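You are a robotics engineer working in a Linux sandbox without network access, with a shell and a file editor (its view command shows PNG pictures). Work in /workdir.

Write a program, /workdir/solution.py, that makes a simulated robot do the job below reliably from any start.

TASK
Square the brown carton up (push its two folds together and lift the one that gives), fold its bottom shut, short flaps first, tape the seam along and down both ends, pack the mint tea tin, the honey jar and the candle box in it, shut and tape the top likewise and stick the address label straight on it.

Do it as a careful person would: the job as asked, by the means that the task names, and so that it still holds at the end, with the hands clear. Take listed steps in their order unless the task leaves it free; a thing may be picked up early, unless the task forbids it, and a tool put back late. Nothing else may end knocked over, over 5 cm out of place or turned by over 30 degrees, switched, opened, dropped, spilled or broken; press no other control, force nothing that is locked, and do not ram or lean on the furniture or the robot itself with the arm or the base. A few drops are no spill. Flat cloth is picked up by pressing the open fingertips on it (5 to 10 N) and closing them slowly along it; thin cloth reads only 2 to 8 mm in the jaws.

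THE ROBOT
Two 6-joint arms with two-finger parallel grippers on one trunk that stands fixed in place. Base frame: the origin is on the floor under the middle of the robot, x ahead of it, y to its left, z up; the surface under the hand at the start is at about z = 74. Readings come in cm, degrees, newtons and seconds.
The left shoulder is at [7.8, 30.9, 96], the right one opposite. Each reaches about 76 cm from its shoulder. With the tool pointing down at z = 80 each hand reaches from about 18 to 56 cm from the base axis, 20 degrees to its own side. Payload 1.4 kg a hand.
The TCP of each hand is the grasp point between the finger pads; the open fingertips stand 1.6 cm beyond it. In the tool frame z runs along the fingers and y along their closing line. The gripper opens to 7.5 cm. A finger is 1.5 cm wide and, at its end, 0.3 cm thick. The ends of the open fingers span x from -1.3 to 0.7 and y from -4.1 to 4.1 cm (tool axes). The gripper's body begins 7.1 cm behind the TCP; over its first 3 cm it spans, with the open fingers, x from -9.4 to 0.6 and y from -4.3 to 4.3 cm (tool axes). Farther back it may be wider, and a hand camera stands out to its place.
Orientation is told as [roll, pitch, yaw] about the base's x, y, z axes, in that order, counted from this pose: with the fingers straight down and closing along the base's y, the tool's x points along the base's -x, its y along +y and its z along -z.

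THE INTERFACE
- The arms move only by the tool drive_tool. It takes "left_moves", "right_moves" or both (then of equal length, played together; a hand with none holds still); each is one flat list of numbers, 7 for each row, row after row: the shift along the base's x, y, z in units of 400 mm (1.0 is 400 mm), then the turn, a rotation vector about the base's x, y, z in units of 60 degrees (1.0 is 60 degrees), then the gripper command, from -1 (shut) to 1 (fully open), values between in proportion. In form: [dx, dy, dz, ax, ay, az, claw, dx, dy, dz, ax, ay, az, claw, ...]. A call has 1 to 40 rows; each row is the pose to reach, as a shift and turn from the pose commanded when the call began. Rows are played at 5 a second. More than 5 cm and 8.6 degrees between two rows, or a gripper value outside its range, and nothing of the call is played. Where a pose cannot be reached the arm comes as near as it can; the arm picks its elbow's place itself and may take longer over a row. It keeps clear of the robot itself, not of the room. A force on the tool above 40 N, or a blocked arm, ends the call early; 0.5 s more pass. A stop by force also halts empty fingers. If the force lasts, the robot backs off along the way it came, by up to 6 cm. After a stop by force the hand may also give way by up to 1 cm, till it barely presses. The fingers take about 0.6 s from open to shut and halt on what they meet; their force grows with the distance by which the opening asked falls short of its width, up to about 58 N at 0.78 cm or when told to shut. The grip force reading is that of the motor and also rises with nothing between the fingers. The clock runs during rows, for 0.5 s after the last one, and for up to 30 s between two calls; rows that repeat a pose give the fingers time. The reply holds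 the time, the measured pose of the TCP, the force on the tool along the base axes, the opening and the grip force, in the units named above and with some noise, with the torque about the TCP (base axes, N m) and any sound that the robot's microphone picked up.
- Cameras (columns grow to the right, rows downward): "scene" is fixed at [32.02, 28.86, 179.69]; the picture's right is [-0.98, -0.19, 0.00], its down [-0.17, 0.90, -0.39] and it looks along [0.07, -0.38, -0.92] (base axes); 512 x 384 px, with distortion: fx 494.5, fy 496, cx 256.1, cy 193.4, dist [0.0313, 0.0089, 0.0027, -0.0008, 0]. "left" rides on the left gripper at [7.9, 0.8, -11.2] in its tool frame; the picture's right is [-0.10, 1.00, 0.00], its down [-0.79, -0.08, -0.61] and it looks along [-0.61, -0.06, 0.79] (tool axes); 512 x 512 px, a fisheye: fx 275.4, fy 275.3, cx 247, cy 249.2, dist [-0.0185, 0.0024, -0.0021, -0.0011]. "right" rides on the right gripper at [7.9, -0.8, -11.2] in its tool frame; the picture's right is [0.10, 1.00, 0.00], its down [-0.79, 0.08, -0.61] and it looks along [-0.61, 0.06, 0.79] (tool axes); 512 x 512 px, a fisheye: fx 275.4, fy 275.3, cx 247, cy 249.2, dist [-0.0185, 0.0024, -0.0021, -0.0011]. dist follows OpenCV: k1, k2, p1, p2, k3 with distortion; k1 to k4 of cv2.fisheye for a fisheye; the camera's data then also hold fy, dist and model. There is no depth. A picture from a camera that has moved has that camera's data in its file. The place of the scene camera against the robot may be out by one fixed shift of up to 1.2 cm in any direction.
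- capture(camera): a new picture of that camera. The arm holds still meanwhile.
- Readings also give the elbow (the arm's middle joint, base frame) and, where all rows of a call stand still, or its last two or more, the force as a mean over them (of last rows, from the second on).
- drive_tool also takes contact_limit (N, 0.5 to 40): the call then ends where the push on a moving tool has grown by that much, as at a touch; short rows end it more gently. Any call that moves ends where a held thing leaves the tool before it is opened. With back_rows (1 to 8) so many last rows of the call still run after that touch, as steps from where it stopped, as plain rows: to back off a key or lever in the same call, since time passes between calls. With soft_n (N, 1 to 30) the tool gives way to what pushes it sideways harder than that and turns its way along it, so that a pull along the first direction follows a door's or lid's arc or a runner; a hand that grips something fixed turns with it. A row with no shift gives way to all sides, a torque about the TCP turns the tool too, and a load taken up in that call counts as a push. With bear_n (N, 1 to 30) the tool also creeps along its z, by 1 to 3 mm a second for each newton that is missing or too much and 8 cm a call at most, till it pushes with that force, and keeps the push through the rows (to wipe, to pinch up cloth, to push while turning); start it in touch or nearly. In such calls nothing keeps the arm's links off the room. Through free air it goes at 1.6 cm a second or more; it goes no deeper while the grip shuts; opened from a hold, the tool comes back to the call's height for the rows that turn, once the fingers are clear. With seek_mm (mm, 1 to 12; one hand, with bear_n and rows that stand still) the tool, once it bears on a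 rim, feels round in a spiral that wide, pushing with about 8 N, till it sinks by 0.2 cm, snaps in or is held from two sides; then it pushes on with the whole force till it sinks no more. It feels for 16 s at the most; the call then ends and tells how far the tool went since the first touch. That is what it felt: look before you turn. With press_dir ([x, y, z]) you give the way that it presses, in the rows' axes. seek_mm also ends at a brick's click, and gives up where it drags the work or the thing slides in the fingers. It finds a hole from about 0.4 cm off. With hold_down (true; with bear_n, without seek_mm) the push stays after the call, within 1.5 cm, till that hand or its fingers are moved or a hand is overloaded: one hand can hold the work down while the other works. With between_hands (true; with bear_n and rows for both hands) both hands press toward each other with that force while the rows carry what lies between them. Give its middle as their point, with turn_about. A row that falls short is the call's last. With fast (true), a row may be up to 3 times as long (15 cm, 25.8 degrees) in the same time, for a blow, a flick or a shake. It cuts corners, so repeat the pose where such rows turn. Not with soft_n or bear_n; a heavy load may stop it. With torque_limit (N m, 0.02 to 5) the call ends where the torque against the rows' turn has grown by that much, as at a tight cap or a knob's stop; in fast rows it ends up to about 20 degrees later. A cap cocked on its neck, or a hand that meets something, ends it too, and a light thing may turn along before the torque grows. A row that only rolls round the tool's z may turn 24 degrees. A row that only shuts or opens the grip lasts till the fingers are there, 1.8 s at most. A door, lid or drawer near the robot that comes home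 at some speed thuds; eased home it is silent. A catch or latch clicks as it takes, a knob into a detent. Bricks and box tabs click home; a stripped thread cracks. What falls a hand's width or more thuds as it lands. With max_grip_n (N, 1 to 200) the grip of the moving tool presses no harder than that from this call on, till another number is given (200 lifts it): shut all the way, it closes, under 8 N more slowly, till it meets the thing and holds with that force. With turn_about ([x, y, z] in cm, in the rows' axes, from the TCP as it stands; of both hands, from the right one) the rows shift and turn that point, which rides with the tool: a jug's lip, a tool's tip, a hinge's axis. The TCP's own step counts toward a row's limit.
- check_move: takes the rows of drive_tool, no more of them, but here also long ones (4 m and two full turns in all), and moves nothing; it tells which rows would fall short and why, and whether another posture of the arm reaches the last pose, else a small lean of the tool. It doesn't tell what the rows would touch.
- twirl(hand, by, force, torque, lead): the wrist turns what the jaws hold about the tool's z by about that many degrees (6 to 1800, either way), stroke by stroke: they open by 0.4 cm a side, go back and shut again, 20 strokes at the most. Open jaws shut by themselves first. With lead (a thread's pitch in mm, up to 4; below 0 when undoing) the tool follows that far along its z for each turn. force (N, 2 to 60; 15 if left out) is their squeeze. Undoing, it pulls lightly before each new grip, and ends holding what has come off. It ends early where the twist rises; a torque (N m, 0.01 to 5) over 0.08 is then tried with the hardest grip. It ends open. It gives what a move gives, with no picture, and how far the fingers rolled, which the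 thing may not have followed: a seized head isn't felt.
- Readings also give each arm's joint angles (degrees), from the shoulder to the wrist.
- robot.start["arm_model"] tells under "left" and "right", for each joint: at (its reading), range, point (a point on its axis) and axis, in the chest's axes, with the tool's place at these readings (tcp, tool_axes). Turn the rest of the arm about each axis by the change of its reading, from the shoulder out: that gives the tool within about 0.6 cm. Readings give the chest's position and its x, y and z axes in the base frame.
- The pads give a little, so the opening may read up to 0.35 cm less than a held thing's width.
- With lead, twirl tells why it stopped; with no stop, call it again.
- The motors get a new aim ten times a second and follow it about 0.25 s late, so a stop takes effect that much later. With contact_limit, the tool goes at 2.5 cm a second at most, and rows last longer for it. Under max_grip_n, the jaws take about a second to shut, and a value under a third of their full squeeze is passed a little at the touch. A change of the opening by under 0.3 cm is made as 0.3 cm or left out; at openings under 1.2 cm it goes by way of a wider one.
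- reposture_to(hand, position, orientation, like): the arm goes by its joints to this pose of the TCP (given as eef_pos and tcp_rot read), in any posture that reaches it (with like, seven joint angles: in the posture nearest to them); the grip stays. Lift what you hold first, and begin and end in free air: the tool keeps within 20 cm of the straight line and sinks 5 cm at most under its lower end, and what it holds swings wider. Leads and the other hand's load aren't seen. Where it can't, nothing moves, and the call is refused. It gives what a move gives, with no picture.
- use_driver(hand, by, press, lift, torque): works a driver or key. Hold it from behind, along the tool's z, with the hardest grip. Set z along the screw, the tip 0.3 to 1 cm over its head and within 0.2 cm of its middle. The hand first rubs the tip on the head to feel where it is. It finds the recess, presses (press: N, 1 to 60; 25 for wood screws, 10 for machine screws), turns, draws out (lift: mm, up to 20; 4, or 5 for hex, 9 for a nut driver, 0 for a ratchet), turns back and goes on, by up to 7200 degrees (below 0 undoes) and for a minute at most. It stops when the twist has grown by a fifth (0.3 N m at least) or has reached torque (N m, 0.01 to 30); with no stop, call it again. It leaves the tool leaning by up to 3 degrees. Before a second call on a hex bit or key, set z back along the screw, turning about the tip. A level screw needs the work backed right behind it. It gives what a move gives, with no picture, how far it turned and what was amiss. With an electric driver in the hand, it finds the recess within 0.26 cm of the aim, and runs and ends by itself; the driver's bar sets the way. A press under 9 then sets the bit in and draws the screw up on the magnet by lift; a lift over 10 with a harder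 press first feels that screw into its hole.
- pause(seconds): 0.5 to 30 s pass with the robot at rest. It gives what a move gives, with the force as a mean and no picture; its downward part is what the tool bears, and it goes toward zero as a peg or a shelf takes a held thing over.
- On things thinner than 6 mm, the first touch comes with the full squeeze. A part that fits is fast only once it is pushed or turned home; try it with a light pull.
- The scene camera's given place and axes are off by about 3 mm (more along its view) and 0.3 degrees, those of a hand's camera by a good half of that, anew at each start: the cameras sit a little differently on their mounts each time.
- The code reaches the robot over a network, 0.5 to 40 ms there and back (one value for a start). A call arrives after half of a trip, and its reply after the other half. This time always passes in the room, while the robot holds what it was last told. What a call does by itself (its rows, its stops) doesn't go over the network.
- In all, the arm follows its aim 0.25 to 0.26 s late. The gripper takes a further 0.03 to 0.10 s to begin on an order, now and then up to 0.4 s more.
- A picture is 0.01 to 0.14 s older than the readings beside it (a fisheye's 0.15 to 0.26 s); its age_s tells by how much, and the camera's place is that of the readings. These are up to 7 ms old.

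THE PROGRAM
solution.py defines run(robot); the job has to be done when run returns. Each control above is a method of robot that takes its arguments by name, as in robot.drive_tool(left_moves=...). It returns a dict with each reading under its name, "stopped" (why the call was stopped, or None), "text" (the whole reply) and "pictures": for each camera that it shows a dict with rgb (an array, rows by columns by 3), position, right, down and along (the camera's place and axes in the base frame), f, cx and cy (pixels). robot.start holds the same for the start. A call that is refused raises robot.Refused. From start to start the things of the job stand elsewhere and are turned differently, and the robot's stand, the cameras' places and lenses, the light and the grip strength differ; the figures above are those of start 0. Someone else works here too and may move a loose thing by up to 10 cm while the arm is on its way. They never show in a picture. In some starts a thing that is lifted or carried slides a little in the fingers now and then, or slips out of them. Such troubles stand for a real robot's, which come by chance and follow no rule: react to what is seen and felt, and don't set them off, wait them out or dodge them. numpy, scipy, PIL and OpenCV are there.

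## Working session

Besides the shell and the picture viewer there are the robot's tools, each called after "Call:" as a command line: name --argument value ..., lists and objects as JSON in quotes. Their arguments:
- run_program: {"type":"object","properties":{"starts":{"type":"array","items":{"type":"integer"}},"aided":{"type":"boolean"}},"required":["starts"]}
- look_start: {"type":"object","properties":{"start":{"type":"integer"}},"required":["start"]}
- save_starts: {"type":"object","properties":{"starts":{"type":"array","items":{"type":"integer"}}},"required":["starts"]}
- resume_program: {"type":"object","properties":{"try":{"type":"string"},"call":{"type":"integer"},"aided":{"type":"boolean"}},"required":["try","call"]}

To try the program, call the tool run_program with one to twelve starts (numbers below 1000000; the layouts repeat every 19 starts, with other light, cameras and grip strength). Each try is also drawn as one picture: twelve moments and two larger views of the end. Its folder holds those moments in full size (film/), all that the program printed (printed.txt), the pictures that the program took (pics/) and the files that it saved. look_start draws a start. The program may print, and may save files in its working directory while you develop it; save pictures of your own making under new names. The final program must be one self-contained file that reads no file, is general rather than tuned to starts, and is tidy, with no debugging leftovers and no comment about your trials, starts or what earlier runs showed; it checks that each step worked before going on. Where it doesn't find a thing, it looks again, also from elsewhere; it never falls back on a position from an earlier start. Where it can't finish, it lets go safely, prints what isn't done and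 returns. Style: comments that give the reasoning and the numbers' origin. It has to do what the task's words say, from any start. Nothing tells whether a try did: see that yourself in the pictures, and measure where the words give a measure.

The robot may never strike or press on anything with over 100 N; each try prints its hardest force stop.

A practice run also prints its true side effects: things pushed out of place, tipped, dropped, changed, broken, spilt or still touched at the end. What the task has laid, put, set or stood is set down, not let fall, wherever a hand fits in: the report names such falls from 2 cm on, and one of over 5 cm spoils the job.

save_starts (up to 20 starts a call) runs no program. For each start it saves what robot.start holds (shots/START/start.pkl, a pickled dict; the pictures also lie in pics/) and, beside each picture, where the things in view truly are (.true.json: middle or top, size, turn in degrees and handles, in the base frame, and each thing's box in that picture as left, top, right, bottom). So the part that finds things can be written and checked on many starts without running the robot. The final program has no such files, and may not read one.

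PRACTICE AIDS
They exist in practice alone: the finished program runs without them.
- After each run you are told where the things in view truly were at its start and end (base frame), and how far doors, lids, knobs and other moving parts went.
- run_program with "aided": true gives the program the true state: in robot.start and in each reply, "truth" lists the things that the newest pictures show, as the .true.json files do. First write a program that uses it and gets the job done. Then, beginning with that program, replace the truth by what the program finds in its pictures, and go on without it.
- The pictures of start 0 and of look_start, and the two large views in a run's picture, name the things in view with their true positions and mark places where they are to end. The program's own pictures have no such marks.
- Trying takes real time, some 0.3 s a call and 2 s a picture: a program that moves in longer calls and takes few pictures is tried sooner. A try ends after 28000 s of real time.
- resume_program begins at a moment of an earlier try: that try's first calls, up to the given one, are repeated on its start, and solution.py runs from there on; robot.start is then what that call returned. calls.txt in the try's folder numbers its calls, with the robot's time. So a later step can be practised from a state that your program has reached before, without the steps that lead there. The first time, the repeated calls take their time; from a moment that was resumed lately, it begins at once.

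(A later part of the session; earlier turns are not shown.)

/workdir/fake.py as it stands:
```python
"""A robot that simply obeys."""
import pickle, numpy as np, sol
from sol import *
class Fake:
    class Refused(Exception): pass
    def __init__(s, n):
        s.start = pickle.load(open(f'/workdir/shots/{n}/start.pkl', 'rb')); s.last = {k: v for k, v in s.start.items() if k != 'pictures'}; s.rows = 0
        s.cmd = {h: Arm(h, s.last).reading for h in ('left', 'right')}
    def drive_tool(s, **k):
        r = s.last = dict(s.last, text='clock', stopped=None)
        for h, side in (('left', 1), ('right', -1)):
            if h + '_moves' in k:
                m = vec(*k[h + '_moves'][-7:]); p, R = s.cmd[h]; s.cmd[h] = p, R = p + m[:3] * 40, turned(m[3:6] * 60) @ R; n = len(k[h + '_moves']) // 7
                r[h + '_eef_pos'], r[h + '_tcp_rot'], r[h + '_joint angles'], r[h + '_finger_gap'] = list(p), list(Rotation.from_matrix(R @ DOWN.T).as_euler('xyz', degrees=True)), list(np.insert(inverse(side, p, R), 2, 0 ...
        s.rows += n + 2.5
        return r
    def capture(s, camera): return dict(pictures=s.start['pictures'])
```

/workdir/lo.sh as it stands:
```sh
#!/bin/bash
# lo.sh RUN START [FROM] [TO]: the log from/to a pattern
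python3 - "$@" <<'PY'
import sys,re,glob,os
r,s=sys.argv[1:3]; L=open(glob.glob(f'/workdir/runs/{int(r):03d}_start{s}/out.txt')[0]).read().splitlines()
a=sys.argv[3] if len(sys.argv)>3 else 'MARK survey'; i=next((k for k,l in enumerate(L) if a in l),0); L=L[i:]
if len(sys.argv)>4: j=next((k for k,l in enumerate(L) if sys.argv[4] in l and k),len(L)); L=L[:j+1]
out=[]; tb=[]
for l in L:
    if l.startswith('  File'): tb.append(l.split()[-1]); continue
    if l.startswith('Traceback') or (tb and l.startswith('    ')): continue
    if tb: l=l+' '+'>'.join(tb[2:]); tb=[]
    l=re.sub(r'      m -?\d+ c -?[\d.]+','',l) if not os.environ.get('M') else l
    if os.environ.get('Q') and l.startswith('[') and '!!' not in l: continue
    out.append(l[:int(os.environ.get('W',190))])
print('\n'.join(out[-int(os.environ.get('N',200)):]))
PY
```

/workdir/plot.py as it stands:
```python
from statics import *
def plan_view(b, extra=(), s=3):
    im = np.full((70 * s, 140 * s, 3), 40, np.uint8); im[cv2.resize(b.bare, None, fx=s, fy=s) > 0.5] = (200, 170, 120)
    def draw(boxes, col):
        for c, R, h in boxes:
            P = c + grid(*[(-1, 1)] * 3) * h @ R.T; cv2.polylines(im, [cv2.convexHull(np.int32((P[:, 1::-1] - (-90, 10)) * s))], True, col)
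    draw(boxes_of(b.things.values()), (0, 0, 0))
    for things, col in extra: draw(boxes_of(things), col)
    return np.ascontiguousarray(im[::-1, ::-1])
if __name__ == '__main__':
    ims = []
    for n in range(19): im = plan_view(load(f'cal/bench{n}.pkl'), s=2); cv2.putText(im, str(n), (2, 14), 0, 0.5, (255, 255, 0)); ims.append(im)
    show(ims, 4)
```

```bash
cd /workdir; ./lo.sh 81 18 "MARK aside" | cut -c1-170 | head -120
```

```text
MARK aside call 96 cpu 14 clock None
  tips right cost 40 [[-0.27, 0.19, -0.94], [-0.18, 0.19, -0.96]]
  tips left cost 17 [[0.18, -0.16, -0.97], [0.05, -0.65, -0.75]]
  tips right cost 8 [[-0.27, 0.19, -0.94], [-0.18, 0.19, -0.96]]
  tips left cost 17 [[0.18, -0.16, -0.97], [0.05, -0.65, -0.75]]
[97] r 42.8 -35.3 80.3 e 0.0 0.2 -0.1 F -6 2 0 | th=2
[98] l 39.6 4.6 80.1 e -0.7 0.2 -0.6 F -2 1 1 | th=2
  LOOK carton 40.9 -15.5 -85.3 skew 4 moved -0.3 -0.2 0.2 score 0.46 err 0.1 -0.2 0.1 -0.3
[102] r 42.4 -34.5 74.4 e -0.1 -0.0 -0.1 F 5 -2 -2 | l 39.3 3.4 74.2 e 0.0 -0.0 0.1 F -4 3 2 | th=2 40.7 -8.1 74.2 y-85 t0
[103] r 42.4 -34.5 74.3 e -0.0 0.7 -0.1 F 2 -4 0 | l 39.3 3.4 74.1 e 0.2 -0.6 0.2 F -4 8 3 | th=2 40.8 -8.3 74.2 y-86 t0
[104] r 42.7 -41.0 74.3 e -0.4 1.2 0.0 F 0 -3 -2 | l 39.8 -3.1 74.1 e 0.7 0.0 0.2 F -4 8 3 | th=2 41.5 -14.2 74.2 y-88 t0
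[105] r 42.7 -41.0 74.3 e -0.3 1.5 0.0 F 0 -12 -3 | l 39.8 -3.1 74.1 e 0.7 -0.3 0.3 F -8 18 4 | th=2 41.5 -14.2 74.2 y-88 t0
[106] l 39.8 -3.1 74.1 e 0.8 -0.4 0.3 F -6 19 4 | r 42.7 -41.0 74.6 e -0.7 1.5 -0.0 F 1 -15 -2 | th=3 41.5 -14.3 74.2 y-88 t0
[107] l 39.8 -3.1 74.1 e 0.9 -0.6 0.4 F -6 23 4 | r 42.7 -41.0 74.9 e -0.8 1.6 0.3 F 1 -18 -1 | th=6 41.5 -14.4 74.2 y-89 t0
[108] l 39.8 -3.1 74.1 e 1.0 -0.7 0.4 F -5 25 4 | r 42.7 -41.0 75.2 e -1.0 1.8 1.0 F 2 -21 0 | th=10 41.5 -14.4 74.2 y-89 t0
[109] l 39.8 -3.1 74.1 e 1.0 -0.8 0.5 F -5 27 4 | r 42.7 -41.0 75.5 e -1.2 1.9 1.0 F 3 -21 -0 | th=11 41.5 -14.5 74.2 y-90 t0
[110] l 39.8 -3.1 74.1 e 1.1 -0.9 0.5 F -6 28 4 | r 42.7 -41.0 75.8 e -1.6 2.1 1.5 F 1 -25 2 | th=14 41.5 -14.6 74.2 y-90 t0
[111] l 39.8 -3.1 74.1 e 1.2 -1.0 0.5 F -5 27 3 | r 42.7 -41.0 76.1 e -2.0 2.2 1.9 F 1 -22 4 | th=17 41.4 -14.6 74.2 y-91 t0
[112] r 42.5 -39.4 79.3 e -2.1 1.2 1.3 F -1 -12 2 | l 39.8 -3.1 74.1 e 1.3 -0.6 0.3 F -4 13 2 | th=28 41.4 -14.6 74.2 y-92 t0
[113] r 42.4 -37.1 82.6 e -1.1 0.5 0.7 F 4 -9 2 | l 39.8 -3.1 74.1 e 1.3 -0.4 0.2 F -4 9 1 | th=40 41.7 -14.7 74.2 y-90 t0
[114] r 42.2 -34.1 85.1 e -0.8 -0.1 0.6 F 5 -5 2 | l 39.8 -3.1 74.1 e 1.3 -0.3 0.2 F -3 6 1 | th=54 41.8 -14.7 74.2 y-90 t0
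[115] r 41.9 -30.5 86.9 e -0.6 -0.6 0.7 F 6 -5 2 | l 39.8 -3.1 74.1 e 1.3 -0.2 0.2 F -4 5 2 | th=68 41.8 -14.7 74.2 y-90 t0
[116] r 41.9 -30.5 86.9 e -0.4 -0.0 0.4 F 3 -2 -0 | l 40.9 -17.1 94.7 e -0.1 -0.0 -0.0 F -5 7 -0 | th=135 41.0 -19.9 85.7 y-107 t76
[117] r 41.9 -30.5 86.9 e -0.4 -0.0 0.4 F 4 -2 0 | l 40.9 -17.1 94.7 e -0.1 -0.0 -0.0 F -6 7 -0 | th=135 41.0 -19.9 85.7 y-107 t76
[118] r 41.5 -25.3 87.6 e 0.0 0.1 -0.1 F 5 -1 0 | l 39.8 -3.1 74.1 e 0.2 -0.2 0.1 F -4 2 2 | th=60 41.8 -11.6 81.7 y-89 t44
[119] r 41.8 -29.3 88.6 e 0.1 0.1 -0.2 F -6 1 -1 | th=61 41.9 -9.9 79.1 y-90 t27
[120] l 39.7 -1.6 83.1 e 0.4 0.0 0.1 F -1 0 -3 | th=62 41.9 -10.4 79.8 y-90 t31
[121] l 42.8 -0.4 99.0 e -0.0 0.0 -0.1 F 6 -1 1 | th=68 41.6 -8.1 74.2 y-91 t0
[123] r 35.3 -18.9 102.8 e 0.0 -0.1 -0.1 F 3 -0 3 | th=68
  LOOK carton 41.0 -10.9 -91.1 skew 69 moved 0.3 3.5 -5.4 score 0.55 err 0.0 -0.1 0.1 -0.1
MARK square call 125 cpu 17 clock None
  place carton 36.7 -21.0 -57.9 cost 0.1
[126] l 27.4 45.1 103.3 e 0.0 -0.1 -0.1 F 2 2 3 | th=68 41.6 -8.1 74.2 y-91 t0
[127] r 27.6 -42.3 101.7 e -0.0 0.0 -0.0 F 3 -2 2 | th=68 41.6 -8.1 74.2 y-91 t0
  hand stand the carton up right [-0.9  8.5  0.5  2.9  9.   7.9] 31
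[128] r 27.3 -10.0 90.4 e -0.0 0.2 0.1 F -1 -0 1 | th=68 41.6 -8.1 74.2 y-91 t0
  LOOK carton 41.1 -10.9 -91.5 skew 69 moved 0.1 -0.0 -0.4 score 0.38 err 0.1 -0.2 0.1 -0.5
[131] r 33.1 -9.2 89.5 e -0.1 -0.2 -0.0 F -2 -2 3 | th=68 41.6 -8.1 74.2 y-91 t0
[132] r 33.1 -9.2 89.5 e 0.0 0.2 -0.2 F -1 -1 0 gap 0.3 | Bb=-6 th=71 41.2 -8.5 74.3 y-89 t2
[133] r 42.0 -15.9 98.4 e 0.4 0.4 -0.2 F -5 -0 -4 gap 0.3 | th=80 31.9 -23.5 86.6 y-58 t80
[134] r 42.0 -15.9 98.4 e -0.2 0.0 -0.1 F -3 0 -2 gap 0.3 | th=80 31.2 -24.0 86.9 y-57 t81
[135] r 42.0 -15.9 98.4 e -0.2 0.0 -0.1 F -4 -0 -3 gap 0.3 | th=80 31.2 -24.0 86.8 y-57 t81
[136] r 42.0 -15.9 98.4 e -0.2 -0.0 -0.1 F -3 0 -3 gap 0.3 | th=80 31.2 -24.0 86.8 y-57 t81
[137] r 42.0 -15.9 94.4 e 0.8 0.1 1.2 F 4 2 6 gap 0.3 | Bb=10 th=73 31.5 -23.4 86.4 y-56 t90
[138] r 42.0 -15.9 94.4 e 0.4 -0.2 0.6 F 3 2 2 | th=73 31.0 -23.9 86.4 y-55 t90
[139] r 41.8 -16.9 99.6 e 0.4 -0.1 0.6 F -4 -1 -2 | th=73 31.0 -23.9 86.4 y-55 t90
[140] l 40.6 -4.1 101.9 e -0.1 -0.3 -0.0 F -6 3 -2 | th=73 31.0 -23.9 86.4 y-55 t90
[142] r 28.1 -24.7 103.4 e -0.2 0.2 -0.1 F -0 2 3 | ft=2 th=73 31.0 -23.9 86.4 y-55 t90
  LOOK carton 37.8 -21.4 -55.1 skew 73 moved 1.0 -0.5 2.8 score 0.40 err 0.0 -0.2 0.0 -0.1
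MARK up call 144 cpu 20 clock None
  tips left cost 70 [[0.46, -0.2, -0.87], [0.34, 0.0, -0.94]]
  tips right cost 51 [[0.35, 0.54, -0.77], [0.11, 0.33, -0.94]]
  tips left cost 70 [[0.46, -0.2, -0.87], [0.34, 0.0, -0.94]]
  tips right cost 51 [[0.35, 0.54, -0.77], [0.11, 0.33, -0.94]]
[145] l 29.6 -9.7 98.5 e -0.5 -0.3 -0.2 F 2 -3 1 | ft=2 th=73 31.0 -23.9 86.4 y-55 t90
[146] l 29.6 -9.7 98.5 e -0.1 -0.1 -0.1 F 2 -6 3 | ft=2 th=73 31.0 -23.9 86.4 y-55 t90
[147] l 29.6 -9.7 98.5 e -0.0 -0.0 -0.1 F 1 -4 1 | ft=2 th=73 31.0 -23.9 86.4 y-55 t90
[148] r 43.9 -33.9 98.3 e -0.2 -0.3 0.3 F 0 -1 0 | ft=2 th=73 31.0 -23.9 86.4 y-55 t90
[149] r 43.9 -33.9 98.3 e -0.2 -0.2 0.2 F -0 -0 0 | ft=2 th=73 31.0 -23.9 86.4 y-55 t90
[150] r 43.9 -33.9 98.3 e -0.2 -0.1 0.3 F -1 -1 1 | ft=2 th=73 31.0 -23.9 86.4 y-55 t90
[151] r 43.9 -33.9 98.3 e -0.1 0.1 0.1 F -1 0 1 | ft=2 th=73 31.0 -23.9 86.4 y-55 t90
[152] l 30.8 -10.2 96.4 e 0.4 0.5 -0.1 F -0 -1 2 | r 44.8 -32.6 96.4 e 0.1 0.2 -0.9 F -1 -1 2 | ft=2 th=73 31.0 -23.9 86.4 y-55 t90
[153] l 31.3 -11.8 96.8 e 0.1 -0.1 0.3 F -1 8 -2 | r 44.3 -31.1 96.8 e 0.3 0.2 -0.1 F 4 -4 2 | ft=2 th=74 31.1 -24.3 86.4 y-55 t90
[154] l 31.8 -13.3 96.7 e -0.2 -0.1 0.1 F -5 10 -1 | r 43.7 -29.5 96.7 e 0.4 -0.1 -0.0 F 6 -6 2 | rb=11 lb=12 th=78 31.3 -25.3 86.4 y-53 t90
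[155] l 32.3 -14.8 96.2 e -0.1 0.2 0.2 F -5 11 0 | r 43.3 -28.0 96.2 e 0.7 -0.4 0.2 F -1 -2 -1 | lb=24 rb=19 th=81 31.8 -25.7 86.4 y-51 t90
[156] l 32.7 -16.2 95.3 e 0.1 0.3 0.2 F -5 9 2 | r 42.8 -26.7 95.3 e 0.9 -0.6 0.5 F -2 -3 1 | lb=40 rb=30 fb=-5 Bb=-3 th=81 31.8 -25.7 86.4 y-51 t90
[157] l 33.0 -17.2 94.0 e 0.3 0.5 -0.5 F -3 10 2 | r 42.5 -25.6 94.1 e -0.5 0.1 0.1 F 3 -5 4 | lb=67 rb=56 fb=-3 Bb=-2 ft=3 th=86 31.6 -25.9 86.4 y-51 t90
[158] l 33.2 -17.8 92.5 e 0.2 0.9 0.1 F -1 4 8 | r 42.3 -25.0 92.5 e -0.6 -0.1 0.1 F 3 -4 6 | lb=76 rb=73 fb=-3 Bb=-2 ft=3 th=87 31.7 -26.0 86.4 y-51 t90
[159] l 33.3 -18.1 90.9 e 0.2 -0.3 -1.1 F -2 8 1 | r 42.2 -24.7 90.9 e -0.7 -0.0 -0.2 F 2 -3 4 | rb=94 lb=105 ft=3 th=87 31.8 -26.1 86.4 y-51 t90
[160] l 33.2 -17.9 89.3 e 0.1 -0.4 0.1 F -3 7 1 | r 42.3 -24.9 89.3 e -0.9 0.3 -0.5 F -1 0 4 | rb=111 lb=109 ft=2 th=87 31.9 -26.1 86.4 y-51 t90
[161] l 33.1 -17.3 87.7 e -0.0 -0.6 0.4 F -2 6 1 | r 42.5 -25.5 87.7 e -0.6 0.6 -0.1 F -2 1 5 | rb=123 lb=120 ft=2 th=87 31.9 -26.1 86.4 y-51 t90
[162] l 32.9 -16.8 87.1 e 0.1 -0.8 0.8 F -3 4 4 | r 42.6 -26.0 87.1 e -0.4 0.3 -0.3 F -5 3 2 | rb=133 lb=123 fb=2 th=87 31.8 -26.0 86.4 y-51 t90
[163] l 32.7 -16.3 86.4 e 0.1 -0.8 1.1 F -1 2 5 | r 42.8 -26.5 86.4 e -0.2 0.0 -0.2 F -0 1 3 | rb=145 lb=126 fb=4 th=87 31.6 -25.6 86.4 y-53 t90
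[164] l 32.5 -15.7 85.9 e 0.2 -0.8 1.2 F -3 3 6 | r 43.0 -27.1 85.9 e 0.0 0.0 0.1 F 3 2 1 | rb=157 lb=131 fb=7 th=87 31.5 -25.1 86.4 y-54 t90
[165] l 32.3 -15.0 85.5 e 0.4 -1.1 1.3 F -2 -0 8 | r 43.2 -27.8 85.5 e -0.2 0.4 0.2 F 1 2 2 | rb=161 lb=134 fb=9 ft=-2 th=86 31.5 -24.8 86.4 y-55 t90
[167] l 31.9 -17.3 95.0 e 0.2 -0.1 -0.1 F 1 0 -2 | r 41.8 -26.8 94.7 e 0.2 0.1 -0.1 F 0 1 -2 | rb=98 lb=87 th=87 31.4 -25.0 86.4 y-56 t90
[168] l 38.7 -8.2 105.2 e 0.1 0.3 -0.2 F 3 -2 1 | rb=98 lb=87 th=87 31.4 -25.0 86.4 y-56 t90
[170] r 29.5 -24.5 103.4 e -0.1 0.2 0.1 F 1 -0 2 | lb=87 rb=98 th=87 31.4 -25.0 86.4 y-56 t90
  LOOK carton 36.2 -19.6 -55.6 skew 77 moved -1.6 1.8 -0.5 score 0.27 err -1.3 1.1 0.0 0.4
  FLAPS left 2 (0.32) right 2 (0.25) near 0 (0.40) far -4 (0.48) | true lb=87 rb=98 th=87 31.4 -25.0 86.4 y-56 t90
  tips right cost 24 [[0.87, 0.0, -0.5], [0.87, 0.0, -0.5]]
  tips left cost 3 [[-0.1, -0.86, -0.5], [-0.31, -0.81, -0.5]]
  tips right cost 2 [[0.77, 0.0, -0.64], [0.77, 0.0, -0.64]]
  tips left cost 3 [[-0.1, -0.86, -0.5], [-0.31, -0.81, -0.5]]
[173] r 25.3 -23.7 98.4 e -0.1 0.0 -0.0 F 0 -0 3 | lb=87 rb=98 th=87 31.4 -25.0 86.4 y-56 t90
[174] l 45.8 -13.1 97.8 e 0.2 -0.4 0.4 F -6 2 -1 | lb=87 rb=98 th=87 31.4 -25.0 86.4 y-56 t90
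[175] l 45.7 -13.1 97.8 e -0.2 -0.1 -0.4 F 2 -0 1 | lb=87 rb=98 th=87 31.4 -25.0 86.4 y-56 t90
[176] l 45.7 -13.1 97.8 e -0.1 0.0 -0.5 F 2 -2 2 | lb=87 rb=98 th=87 31.4 -25.0 86.4 y-56 t90
[177] l 45.7 -13.1 97.8 e -0.1 0.0 -0.5 F -1 -0 -0 | lb=87 rb=98 th=87 31.4 -25.0 86.4 y-56 t90
[178] r 27.2 -23.7 96.8 e -0.3 -0.2 -0.2 F -2 2 1 | l 45.5 -15.3 96.6 e -0.0 0.2 0.2 F -7 5 -2 | lb=87 rb=98 th=87 31.4 -25.0 86.4 y-56 t90
[179] r 28.5 -22.8 97.2 e 0.2 0.2 -0.1 F -0 -2 -4 | l 44.2 -16.2 97.1 e 0.0 0.2 -0.0 F 7 -4 1 | lb=87 rb=98 th=87 31.4 -25.0 86.4 y-56 t90
[180] r 29.8 -21.9 97.1 e 0.1 0.1 0.2 F -3 -5 -2 | l 42.8 -17.1 97.2 e -0.4 -0.2 -0.1 F 11 -3 2 | Bb=6 fb=8 lb=81 rb=98 th=92 30.3 -25.6 86.4 y-61 t90
[181] r 31.1 -21.1 96.7 e -0.8 -0.5 -0.9 F -4 -5 3 | l 41.5 -18.0 96.8 e 0.8 0.2 -0.1 F -2 6 0 | Bb=11 fb=12 lb=81 rb=98 th=91 30.1 -24.7 86.4 y-65 t90
[182] r 32.2 -20.3 95.8 e -1.2 -0.8 -1.4 F -6 -5 5 | l 40.3 -18.8 96.0 e 2.4 0.6 0.5 F 0 8 2 | Bb=15 fb=17 lb=82 rb=98 th=90 30.6 -24.1 86.4 y-68 t90
[183] r 33.1 -19.7 94.7 e -1.7 -1.0 -1.8 F -10 -6 7 | l 39.3 -19.5 94.8 e 3.3 0.9 1.2 F 1 8 4 | Bb=28 fb=15 lb=82 rb=98 ft=-3 Bt=6 th=89 31.4 -23.4 86.4 y-69 t90
[184] r 33.7 -19.3 93.3 e -0.6 -0.3 -1.5 F 0 -2 -0 | l 38.6 -20.0 93.3 e -1.3 -1.0 0.0 F -1 0 3 | fb=3 lb=86 Bb=55 rb=98 Bt=2 th=88 33.5 -22.1 86.4 y-77 t90
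[185] r 34.0 -19.1 91.7 e 1.1 0.7 1.6 F -2 -2 3 | l 38.3 -20.2 91.7 e -3.1 0.0 -1.0 F -8 4 3 | fb=5 lb=88 Bb=73 rb=97 Bt=5 th=87 35.6 -21.7 86.4 y-74 t90
[187] r 29.5 -20.6 98.2 e 0.1 0.1 0.2 F 2 -2 -4 | l 40.8 -16.2 98.0 e 0.2 -0.0 -0.2 F 6 -5 2 | lb=86 Bb=41 fb=5 rb=97 th=88 35.8 -21.9 86.4 y-71 t90
[188] l 32.3 -8.9 106.0 e -0.2 0.0 -0.1 F 4 -6 4 | fb=5 lb=86 rb=97 Bb=41 th=88 35.8 -21.9 86.4 y-71 t90
[190] r 30.3 -27.3 101.3 e -0.0 -0.2 0.1 F -2 1 -3 | fb=5 lb=86 rb=97 Bb=41 th=88 35.8 -21.9 86.4 y-71 t90
  LOOK carton 42.9 -19.7 -70.8 skew 82 moved 6.7 -0.1 -15.2 score 0.29 err 0.1 -0.3 0.0 0.2
  FLAPS near 2 (0.52) far 39 (0.53) | true fb=5 lb=86 rb=97 Bb=41 th=88 35.8 -21.9 86.4 y-71 t90
MARK bottom call 192 cpu 27 clock None
[193] l 27.4 45.1 103.3 e 0.0 -0.1 0.1 F 2 2 2 | fb=5 rb=97 lb=86 Bb=41 th=88 35.8 -21.9 86.4 y-71 t90
[194] r 35.1 -61.0 82.9 e 0.0 -0.0 -0.2 F -1 4 0 | rb=97 fb=5 th=88 35.8 -21.9 86.4 y-71 t90
  LOOK tape gun 39.4 -58.7 18.1  moved -0.3 -0.8 2.5 score 0.57 err -0.1 -0.6 0.0 3.1
[197] r 34.9 -61.9 77.9 e -0.2 0.3 -0.3 F -2 5 0 | rb=97 fb=5 th=88 35.8 -21.9 86.4 y-71 t90
[198] r 34.9 -61.9 77.9 e 0.1 -0.3 0.0 F 0 3 1 | rb=97 fb=5 th=88 35.8 -21.9 86.4 y-71 t90
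[199] r 34.9 -61.9 77.9 e 0.2 -0.3 0.0 F -0 1 0 | rb=97 fb=5 th=88 35.8 -21.9 86.4 y-71 t90
[200] r 34.9 -61.9 77.9 e 0.1 -0.4 0.0 F 1 -2 1 | rb=97 fb=5 th=88 35.8 -21.9 86.4 y-71 t90
[201] r 34.9 -61.9 74.9 e -0.2 0.3 0.0 F 0 -0 2 | rb=97 fb=5 th=88 35.8 -21.9 86.4 y-71 t90
[202] r 34.9 -61.9 74.9 e -0.1 0.2 -0.0 F 1 -1 2 gap 2.17 | rb=97 fb=5 th=88 35.8 -21.9 86.4 y-71 t90
[203] r 34.9 -61.9 79.9 e 0.0 0.4 0.3 F 0 -0 -6 gap 2.17 | rb=97 fb=5 th=88 35.8 -21.9 86.4 y-71 t90
[204] l 44.1 -4.4 103.4 e -0.1 -0.4 -0.1 F -8 3 -3 | lb=86 Bb=41 fb=5 rb=97 th=88 35.8 -21.9 86.4 y-71 t90
  LOOK carton 43.2 -19.6 -70.8 skew 82 moved 0.3 0.1 0.0 score 0.27 err 0.5 -0.2 0.0 0.2
[207] l 35.6 -12.8 106.3 e -0.5 -0.3 -0.1 F -1 -1 -3 | fb=5 lb=86 Bb=41 rb=97 th=88 35.8 -21.9 86.4 y-71 t90
  LOOK carton 42.8 -19.8 -70.4 skew 82 moved -0.1 -0.1 0.4 score 0.29 err 0.0 -0.3 0.0 0.6
[210] l 42.7 -6.6 105.9 e 0.3 0.4 -0.6 F 0 1 2 | lb=86 Bb=41 fb=5 rb=97 th=88 35.8 -21.9 86.4 y-71 t90
  LOOK carton 42.8 -19.9 -71.2 skew 82 moved -0.1 -0.2 -0.4 score 0.32 err 0.1 -0.5 0.0 -0.2
<run_path>.Trouble: the carton is not to be seen dev_steps>tape_seam>look
```

```bash
cd /workdir; cat p/f_see.py; sed -n 1,40p p/a_base.py; grep -n "^def \|^class " p/a_base.py
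```

```text
# ---------------------------------------------------------------- seeing

def hidden(eye, points, boxes):
    """Whether a box stands between the eye and each point. The boxes count as a little smaller than they are."""
    start = points + unit(eye - points) * 0.3
    blocked = np.zeros(points.shape[:-1], bool)
    for centre, R, half in boxes:
        a, way = (start - centre) @ R, (eye - start) @ R + 1e-9
        reach = np.sign(way) * np.maximum(half - 0.3, 0.02)
        blocked |= np.maximum(((-reach - a) / way).max(-1), 0) < np.minimum(((reach - a) / way).min(-1), 1)
    return blocked


class View:
    """A picture prepared for fitting models to it."""

    def __init__(self, camera, rig):
        self.camera = camera
        self.free = self.free_of_robot(rig)
        rgb = camera.rgb.astype(np.float32)
        # The table, which fills most of the picture, gives the camera's brightness and colour cast.
        light = np.log(cv2.GaussianBlur(rgb, (0, 0), 1) + 12) @ np.float32([[1 / 3, 1, 0], [1 / 3, -1, 1], [1 / 3, 0, -1]])
        table = camera.project(grid(range(28, 58, 2), range(-60, 30, 2), [TABLE]))[None]
        table = self.read(light, table)[self.read(self.free, table) > 0.9]
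        self.tint = light - np.float32(np.median(table[table[:, 1] > 0.15] if len(table) > 30 else light[self.free > 0], 0))
        # Edges as vectors of twice their angle, so that opposite gradients add up and grain cancels out.
        smooth = np.sqrt(cv2.GaussianBlur(rgb, (0, 0), 0.8))
        gx, gy = cv2.Sobel(smooth, -1, 1, 0), cv2.Sobel(smooth, -1, 0, 1)
        energy = (gx * gx + gy * gy).sum(-1)
        scale = self.free / (energy + cv2.GaussianBlur(energy, (0, 0), 2) + 4 * np.median(energy[self.free > 0]))
        self.edges = np.dstack([(gy * gy - gx * gx).sum(-1) * scale, -2 * (gx * gy).sum(-1) * scale])
        self.blurred = {}

    def free_of_robot(self, rig):
        camera = self.camera
        mask = camera.mask.copy()
        boxes = BODY[1:] if camera.name == 'scene' else []
        for arm in rig.arms:
            q, gap = camera.postures[arm.name]
            if arm.name == camera.name:
                # Each finger moves about 22 pixels for each cm that it opens.
                for half, side in ((GRIPPER_OUTLINE[:8], 1), (GRIPPER_OUTLINE[8:], -1)):
                    cv2.fillConvexPoly(mask, cv2.convexHull(np.int32([*half, *(half + (side * 11 * gap, 0))])), 0) if gap > 1 else None
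            else:
                boxes = boxes + link_boxes(arm.side, arm.true(q), gap, arm.shift)
        for centre, R, half in boxes:
            corners = centre + grid(*[(-1, 0, 1)] * 3) * (half + 0.5) @ R.T
            ahead = unit(corners - camera.p) @ camera.R[:, 2] > 0.2
            if ahead.sum() > 2:
                cv2.fillConvexPoly(mask, cv2.convexHull(np.int32(camera.project(corners[ahead]))), 0)
        return np.float32(cv2.erode(mask, np.ones((5, 5)), borderValue=0) > 0)

    @staticmethod
    def read(picture, pixels):
        return cv2.remap(picture, pixels.astype(np.float32), None, cv2.INTER_LINEAR)

    def sees(self, points, boxes):
        return self.read(self.free, self.camera.project(points)[None])[0] * ~hidden(self.camera.p, points, boxes)

    def edge_match(self, points, directions, blur):
        """About 1 where the picture has an edge at the point and along the direction, about 0 in grain."""
        if blur not in self.blurred:
            self.blurred[blur] = cv2.GaussianBlur(self.edges, (0, 0), blur) * (1.3 + 0.5 * blur)
        pixels = self.camera.project(points)
        way = unit(self.camera.project(points + directions * 0.1) - pixels + 1e-6)
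        found = self.read(self.blurred[blur], pixels)
        return found[..., 0] * (way[..., 0] ** 2 - way[..., 1] ** 2) + found[..., 1] * 2 * way[..., 0] * way[..., 1]

    def tint_match(self, points, tints):
        pixels = self.camera.project(points)
        off = (self.read(self.tint, pixels) - tints) / TINT_SPREAD
        free = self.read(self.free, pixels)
        return np.exp(-dot(off, off) / 2) * free, free


def colour_score(views, thing):
    if not thing.spots:
        return 0
    points = thing.placed(np.vstack(list(thing.spots.values())))
    tints = np.vstack([[TINTS[name]] * len(own) for name, own in thing.spots.items()])
    match, seen = sum(np.array(view.tint_match(points, tints)) for view in views)
    return (match / (seen + 1)).mean(-1)


def edge_score(views, model, boxes, blur, samples):
    """A function that tells for an array of models how well the edges are found that are in sight as this one stands.

    A score of 0.5 means that most of them are.
    """
    seen = np.array([view.sees(model.edges()[0], boxes + model.boxes()) > 0.9 for view in views])
    pick = np.random.default_rng(0).permutation(np.flatnonzero(seen.any(0)))[:samples]
    seen = seen[:, pick]

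    def score(models):
        points, directions = np.broadcast_arrays(*models.edges(pick))
        found = [view.edge_match(points[:, own], directions[:, own], blur).sum(1) for view, own in zip(views, seen) if own.any()]
        return sum(found, np.zeros(len(points))) / max(seen.sum(), 12)

    return score


def vary(model, reach, score, tries):
    """The model with the fields named in reach changed, by no more than that, so that its score is highest."""
    now, span = vec(*[getattr(model, name) for name in reach]), vec(*reach.values())
    best, least = search(lambda x: -score(replace(model, **dict(zip(reach, x.T)))), now - span, now + span, tries, 3)
    return replace(model, **dict(zip(reach, best))), -least


def locate(views, model, far, turn, others=(), **more):
    """Finds a thing within far cm and turn degrees of where the model has it; more: other fields to fit, and by how much.

    Returns the fitted model and its score.
    """
    boxes, guesses = boxes_of(others), [model]
    radius = norm((model.edges()[0] - model.at())[:, :2]).max()
    if far > 2:
        steps, turns = np.arange(-far, far, 1.3), np.linspace(-turn, turn, 1 + 2 * round(turn * radius / 90))
        places = grid(model.x + steps, model.y + steps, model.yaw + turns)
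        by_edges, scores = edge_score(views, model, boxes, 5, 50), []
        for part in np.array_split(places, 1 + len(places) // 3000):
            models = replace(model, x=part[:, 0], y=part[:, 1], yaw=part[:, 2])
            # A thing does not stand in another one: the tin's lid is as golden as the jar's.
            scores.append((colour_score(views, models) if model.spots else by_edges(models)) - (box_distance(models.at(0, 0, 4), boxes) < 1))
        scores, guesses = np.concatenate(scores), []
        # Creases and print look much like edges, so the best few places all get a closer look.
        for _ in range(2 if model.spots else 5):
            x, y, yaw = places[scores.argmax()]
            guesses.append(replace(model, x=x, y=y, yaw=yaw))
            scores[norm(places[:, :2] - (x, y)) < 3] = -9
    reach, fits = dict(x=2, y=2, yaw=min(turn, 200 / radius), **more), []
    for guess in guesses:
        points = guess.edges()[0]
        near = sorted(views, key=lambda view: -view.sees(points, boxes).mean() / norm(view.camera.p - guess.at()))[:6]
        by_edges = edge_score(near, guess, boxes, 3.5, 70)
        guess = vary(guess, reach, lambda models: by_edges(models) + colour_score(near, models) / 2, 700)[0]
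        guess, score = vary(guess, {name: span * 0.3 for name, span in reach.items()}, edge_score(near, guess, boxes, 2, 120), 150)
        fits.append((score + colour_score(near, replace(guess, x=vec(guess.x))), guess, near))
    _, model, near = max(fits, key=lambda fit: fit[0])
    return vary(model, {name: span * 0.12 for name, span in reach.items()}, edge_score(near, model, boxes, 1, 400), 100)


def flap_angle(views, carton, name, low, high):
    """The angle in this range at which the pictures show the flap's edges best, and its score."""
    panel = 4 + (SHORT + LONG).index(name)
    angles = np.arange(low, high + 1, 1.5)
    points, directions = replace(carton, **{name: angles}).edges(CARTON_MARKS[:, 0] == panel)
    boxes = [solid for i, solid in enumerate(carton.boxes()) if i != panel]
    found = seen = 0
    for view in views:
        weights = view.sees(points.reshape(-1, 3), boxes).reshape(len(angles), -1)
        found, seen = found + (view.edge_match(points, directions, 1.5) * weights).sum(1), seen + weights.sum(1)
    score = found / np.maximum(seen, 0.5 * len(views) * points.shape[1])
    return angles[score.argmax()], score.max()
"""Makes up a flat carton, packs three goods in it, tapes it shut and labels it.

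The arms' readings are off by up to some centimetres, so the program first calibrates both arms from their cameras.
After that every step goes the same way: look, plan the hands' postures against a box model of the room, move,
and look again to see whether it worked. Lengths are in cm, angles in degrees, forces in N.
"""
import math
from dataclasses import dataclass, replace

import cv2
import numpy as np
from scipy.spatial.transform import Rotation, Slerp


class Trouble(Exception):
    """A step could not be planned or did not work."""


class Stopped(Trouble):
    """The robot ended a move early."""


# ---------------------------------------------------------------- geometry

X, Y, Z = np.eye(3)
TABLE = 74.0


def vec(*values):
    return np.array(values, float)


def norm(v):
    return np.linalg.norm(v, axis=-1)


def unit(v):
    return v / norm(v)[..., None]


15:class Trouble(Exception):
19:class Stopped(Trouble):
29:def vec(*values):
33:def norm(v):
37:def unit(v):
41:def dot(a, b):
45:def sin(degrees):
49:def cos(degrees):
53:def wrap(angle, period=360):
57:def about(axis, degrees):
68:def rx(degrees):
72:def ry(degrees):
76:def rz(degrees):
80:def turned(rotation_vector):
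84:def rotvec(R):
88:def apply(R, v):
92:def frame(z, x):
99:def grid(*axes):
103:def steps_between(a, b, step, turn):
107:def between(a, b, count):
113:def box(centre, size, R=np.eye(3)):
117:def bar(a, b, width):
121:def box_distance(points, boxes):
133:def balls(points, radius):
137:def search(cost, low, high, tries=3000, rounds=5):
162:def shoulder(side):
166:def chain(side, q):
186:def forward(side, q):
190:def inverse(side, p, R):
207:def weight_torques(q):
215:def tip_at(point, R):
```

```bash
cd /workdir; ./lo.sh 81 12 "MARK up" | cut -c1-170 | sed -n '1,40p' | awk 'NR<6 || NR>11'; cat dry.py t2.py
```

```text
MARK up call 143 cpu 20 clock None
  tips left cost 66 [[0.16, -0.75, -0.64], [0.28, -0.2, -0.94]]
  tips right cost 39 [[0.15, 0.48, -0.87], [0.05, 0.17, -0.98]]
  tips left cost 59 [[0.15, -0.48, -0.87], [-0.11, -0.33, -0.94]]
  tips right cost 46 [[0.15, 0.48, -0.87], [0.11, 0.33, -0.94]]
[150] l 29.9 -11.8 96.8 e -0.2 -0.0 -0.0 F 3 -4 2 | r 42.4 -31.5 96.8 e 0.0 -0.2 -0.1 F 5 -2 1 | th=79 29.0 -25.2 86.4 y-57 t90
[151] l 30.6 -13.4 96.7 e -0.1 -0.5 0.3 F 2 -4 3 | r 41.8 -30.0 96.7 e -0.0 0.4 0.0 F 6 -4 1 | rb=6 lb=6 th=62 25.9 -27.6 86.4 y-34 t90
[152] l 31.2 -14.8 96.2 e -0.1 -0.5 0.7 F -4 7 0 | r 41.1 -28.5 96.2 e -0.7 0.3 -0.3 F 5 -5 2 | rb=5 lb=4 Bb=-2 th=44 26.3 -25.3 86.4 y-26 t90
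[153] l 31.7 -16.1 95.3 e 0.4 -0.6 0.6 F -5 7 1 | r 40.6 -27.3 95.3 e -0.1 0.2 -0.1 F 5 -3 1 | rb=4 lb=4 Bb=-2 th=34 28.3 -25.1 86.4 y-15 t90
[154] l 32.2 -17.1 94.0 e 0.4 -0.4 1.5 F -5 7 5 | r 40.2 -26.3 94.1 e 0.4 -0.3 0.0 F -4 0 -1 | rb=4 lb=3 Bb=-2 fb=-2 th=28 28.6 -24.8 86.4 y-13 t90
[155] l 32.4 -17.7 92.5 e 0.4 -0.8 1.9 F -2 3 12 | r 39.9 -25.6 92.5 e 1.0 -0.6 0.1 F -3 -0 2 | rb=4 lb=2 Bb=-2 Bt=-4 th=22 28.7 -24.5 86.4 y-12 t90
[156] l 32.5 -17.9 90.9 e 0.7 -1.2 2.7 F -4 4 16 | r 39.8 -25.4 90.9 e 1.8 -0.6 0.7 F 8 -3 5 | rb=4 Bb=-3 lb=2 Bt=-10 th=17 28.7 -24.3 86.4 y-12 t91
[157] l 32.5 -17.8 89.3 e -3.3 5.5 -8.2 F 0 -0 0 | r 39.9 -25.6 89.3 e 0.7 0.5 1.1 F 8 -3 10 | rb=2 th=14 26.9 -23.6 86.4 y-6 t90
[158] l 32.2 -17.2 87.7 e -0.5 1.8 -0.9 F -5 7 -0 | r 40.1 -26.2 87.7 e 1.8 0.6 2.4 F 6 -5 17 | rb=3 Bb=-2 fb=-2 th=13 26.9 -23.5 86.4 y-6 t90
[159] l 31.8 -16.2 86.4 e 0.4 -0.0 0.4 F -5 8 -0 | r 40.5 -27.1 86.4 e 1.6 0.8 2.2 F 6 -4 23 | rb=3 Bb=-3 fb=-4 ft=-3 Bt=-2 th=2 27.0 -22.8 86.4 y-2 t90
[160] l 31.3 -15.0 85.5 e 0.2 0.9 0.3 F -3 6 0 | r 41.1 -28.3 85.5 e 0.8 1.6 2.7 F 1 -4 31 | Bb=-6 rb=6 fb=-2 th=2 27.0 -22.6 86.4 y-2 t91
[162] l 32.0 -15.9 94.7 e 0.0 -0.1 -0.1 F 3 -7 1 | r 39.9 -27.5 94.7 e 0.1 -0.1 -0.0 F -3 3 -2 | th=32 28.3 -29.3 86.4 y13 t90
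[163] l 29.8 -12.0 105.6 e -0.1 -0.0 -0.2 F -0 1 -3 | th=32 28.3 -29.3 86.4 y13 t90
[165] r 32.3 -25.8 103.0 e 0.1 0.0 0.1 F 1 -1 3 | th=36 28.9 -29.8 86.4 y13 t90
  LOOK carton 50.0 -30.5 -74.8 skew 83 moved 13.8 -8.8 -17.8 score 0.10 err 15.9 -7.2 0.0 -87.8
[168] l 24.9 -15.2 104.0 e -0.0 -0.1 -0.2 F -0 1 1 | th=36 28.9 -29.8 86.4 y13 t90
[170] r 28.3 -25.2 105.8 e 0.0 0.0 -0.0 F 2 0 3 | th=36 28.9 -29.8 86.4 y13 t90
  LOOK carton 32.3 -31.6 -35.1 skew 84 moved -3.9 -10.0 21.9 score 0.16 err -1.9 -8.3 0.0 -48.1
[173] l 32.6 -12.6 104.9 e 0.3 0.1 -0.0 F -4 5 -5 | th=36 28.9 -29.8 86.4 y13 t90
[175] r 32.1 -26.4 103.2 e -0.1 0.0 -0.1 F 0 0 1 | th=36 28.9 -29.8 86.4 y13 t90
  LOOK carton 32.7 -33.6 -13.3 skew 83 moved -3.5 -12.0 43.6 score 0.12 err -1.5 -10.3 0.0 -26.3
<run_path>.Trouble: the carton is not to be seen dev_steps>fold_bottom>inspect>look
"""dry runs: a robot that obeys and eyes that see what is expected"""
from plot import *
import sol, io, contextlib
from fake import Fake
class Obey(Fake):
    def __init__(s, rig):
        s.start = {}; s.rows = 0; s.cmd = {a.name: a.command for a in rig.arms}; s.last = {}; s.rig = rig
        for a in rig.arms:
            s.last.update({a.name + '_force': [0, 0, 0], a.name + '_finger_gap': a.gap})
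    def drive_tool(s, **k):
        for a in s.rig.arms: k.setdefault(a.name + '_moves', [0] * 6 + [a.grip / 3.75 - 1])
        r = Fake.drive_tool(s, **k)
        for a in s.rig.arms:
            if a.grip == 0: r[a.name + '_finger_gap'] = s.width(a, k)
        return r
    def width(s, a, k):
        if 'max_grip_n' in k: s.__dict__[a.name] = {200: 2.17, 25: 0.3, 20: 4.8, 15: 0.05}[k['max_grip_n']]
        elif a.gap > 2.5 and not len(a.held): s.__dict__[a.name] = 0
        return s.__dict__.get(a.name, 0)
def look(self, model, *arms, aim=False, **k):
    if aim:
        for a in arms: self.view(a, model.at(), self.space(model.name).plus(model.boxes()), Z + 0.5 * Y * a.side)
    return self.note(model)
Bench.look = look; Rig.capture = lambda s, n: None; Rig.settle = lambda s, a: None; Rig.drive = sol._drive; Arm.lead = lambda s, q, h, p: 0 * q
def bench_of(n):
    b = load(f'cal/bench{n}.pkl'); b.rig.robot = Obey(b.rig); b.views = []
    j, c, t = b.things['honey jar'], b.things['candle box'], b.things['mint tea tin']; b.note(replace(TRAY, x=j.x, y=j.y, yaw=math.degrees(math.atan2(c.y - t.y, c.x - t.x))))
    return b
from dry import *
import copy, re, traceback
sol.flaps_text = lambda: ''; sol.flap_angle = lambda v, c, n, a, b: (getattr(c, n), 1); Obey.pause = lambda s, **k: None
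ims = []; V = '-v' in sys.argv; last = next((a for a in sys.argv[1:] if a in STEPS), 'label')
for n in [int(a) for a in sys.argv[1:] if a.isdigit()]:
    b = bench_of(n); t0 = time.process_time(); b0 = copy.copy(b); b0.things = dict(b.things); shown = []; out = io.StringIO()
    def mk(b, k):
        print('MARK', k, '%.0f' % (time.process_time() - t0))
        if k in ('aside', 'up', 'upright'): shown.append(([b.things['tape gun'], b.flat] if k == 'aside' else [b.carton], {'aside': (255, 0, 0), 'up': (0, 0, 255), 'upright': (0, 140, 0)}[k]))
    sol.mark = mk
    with contextlib.redirect_stdout(out):
        try: dev_steps(b, 'aside', last)
        except Trouble as e: print('!!', e, [f.name for f in traceback.extract_tb(e.__traceback__)][2:])
    L = out.getvalue().splitlines()
    if V: print('\n'.join(l for l in L if 'FLAPS' not in l and 'roller' not in l))
    else:
        s = ''; cur = {}
        for l in L:
            if l.startswith('  tips'): w = l.split(); cur[w[1]] = w[3]
            elif l.startswith('  place'): s += ' @' + ','.join(x.split('.')[0] for x in l.split()[-5:-2]) + '(%.0f)' % float(l.split()[-1])
            elif re.search(r' (hand|pack|label) .*\] ', l): s += ' ' + l.split()[-1]
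            elif l.startswith('MARK'): s += (' ' + '/'.join(cur.values()) if cur else '') + ' ' + l.split()[1][:4] + '|'; cur = {}
            elif l.startswith('!!'): s += ' ' + l
        print(n, '%.0fs' % (time.process_time() - t0), s, flush=True)
    ims.append(plan_view(b0, shown, 2))
show(ims, 4)
```

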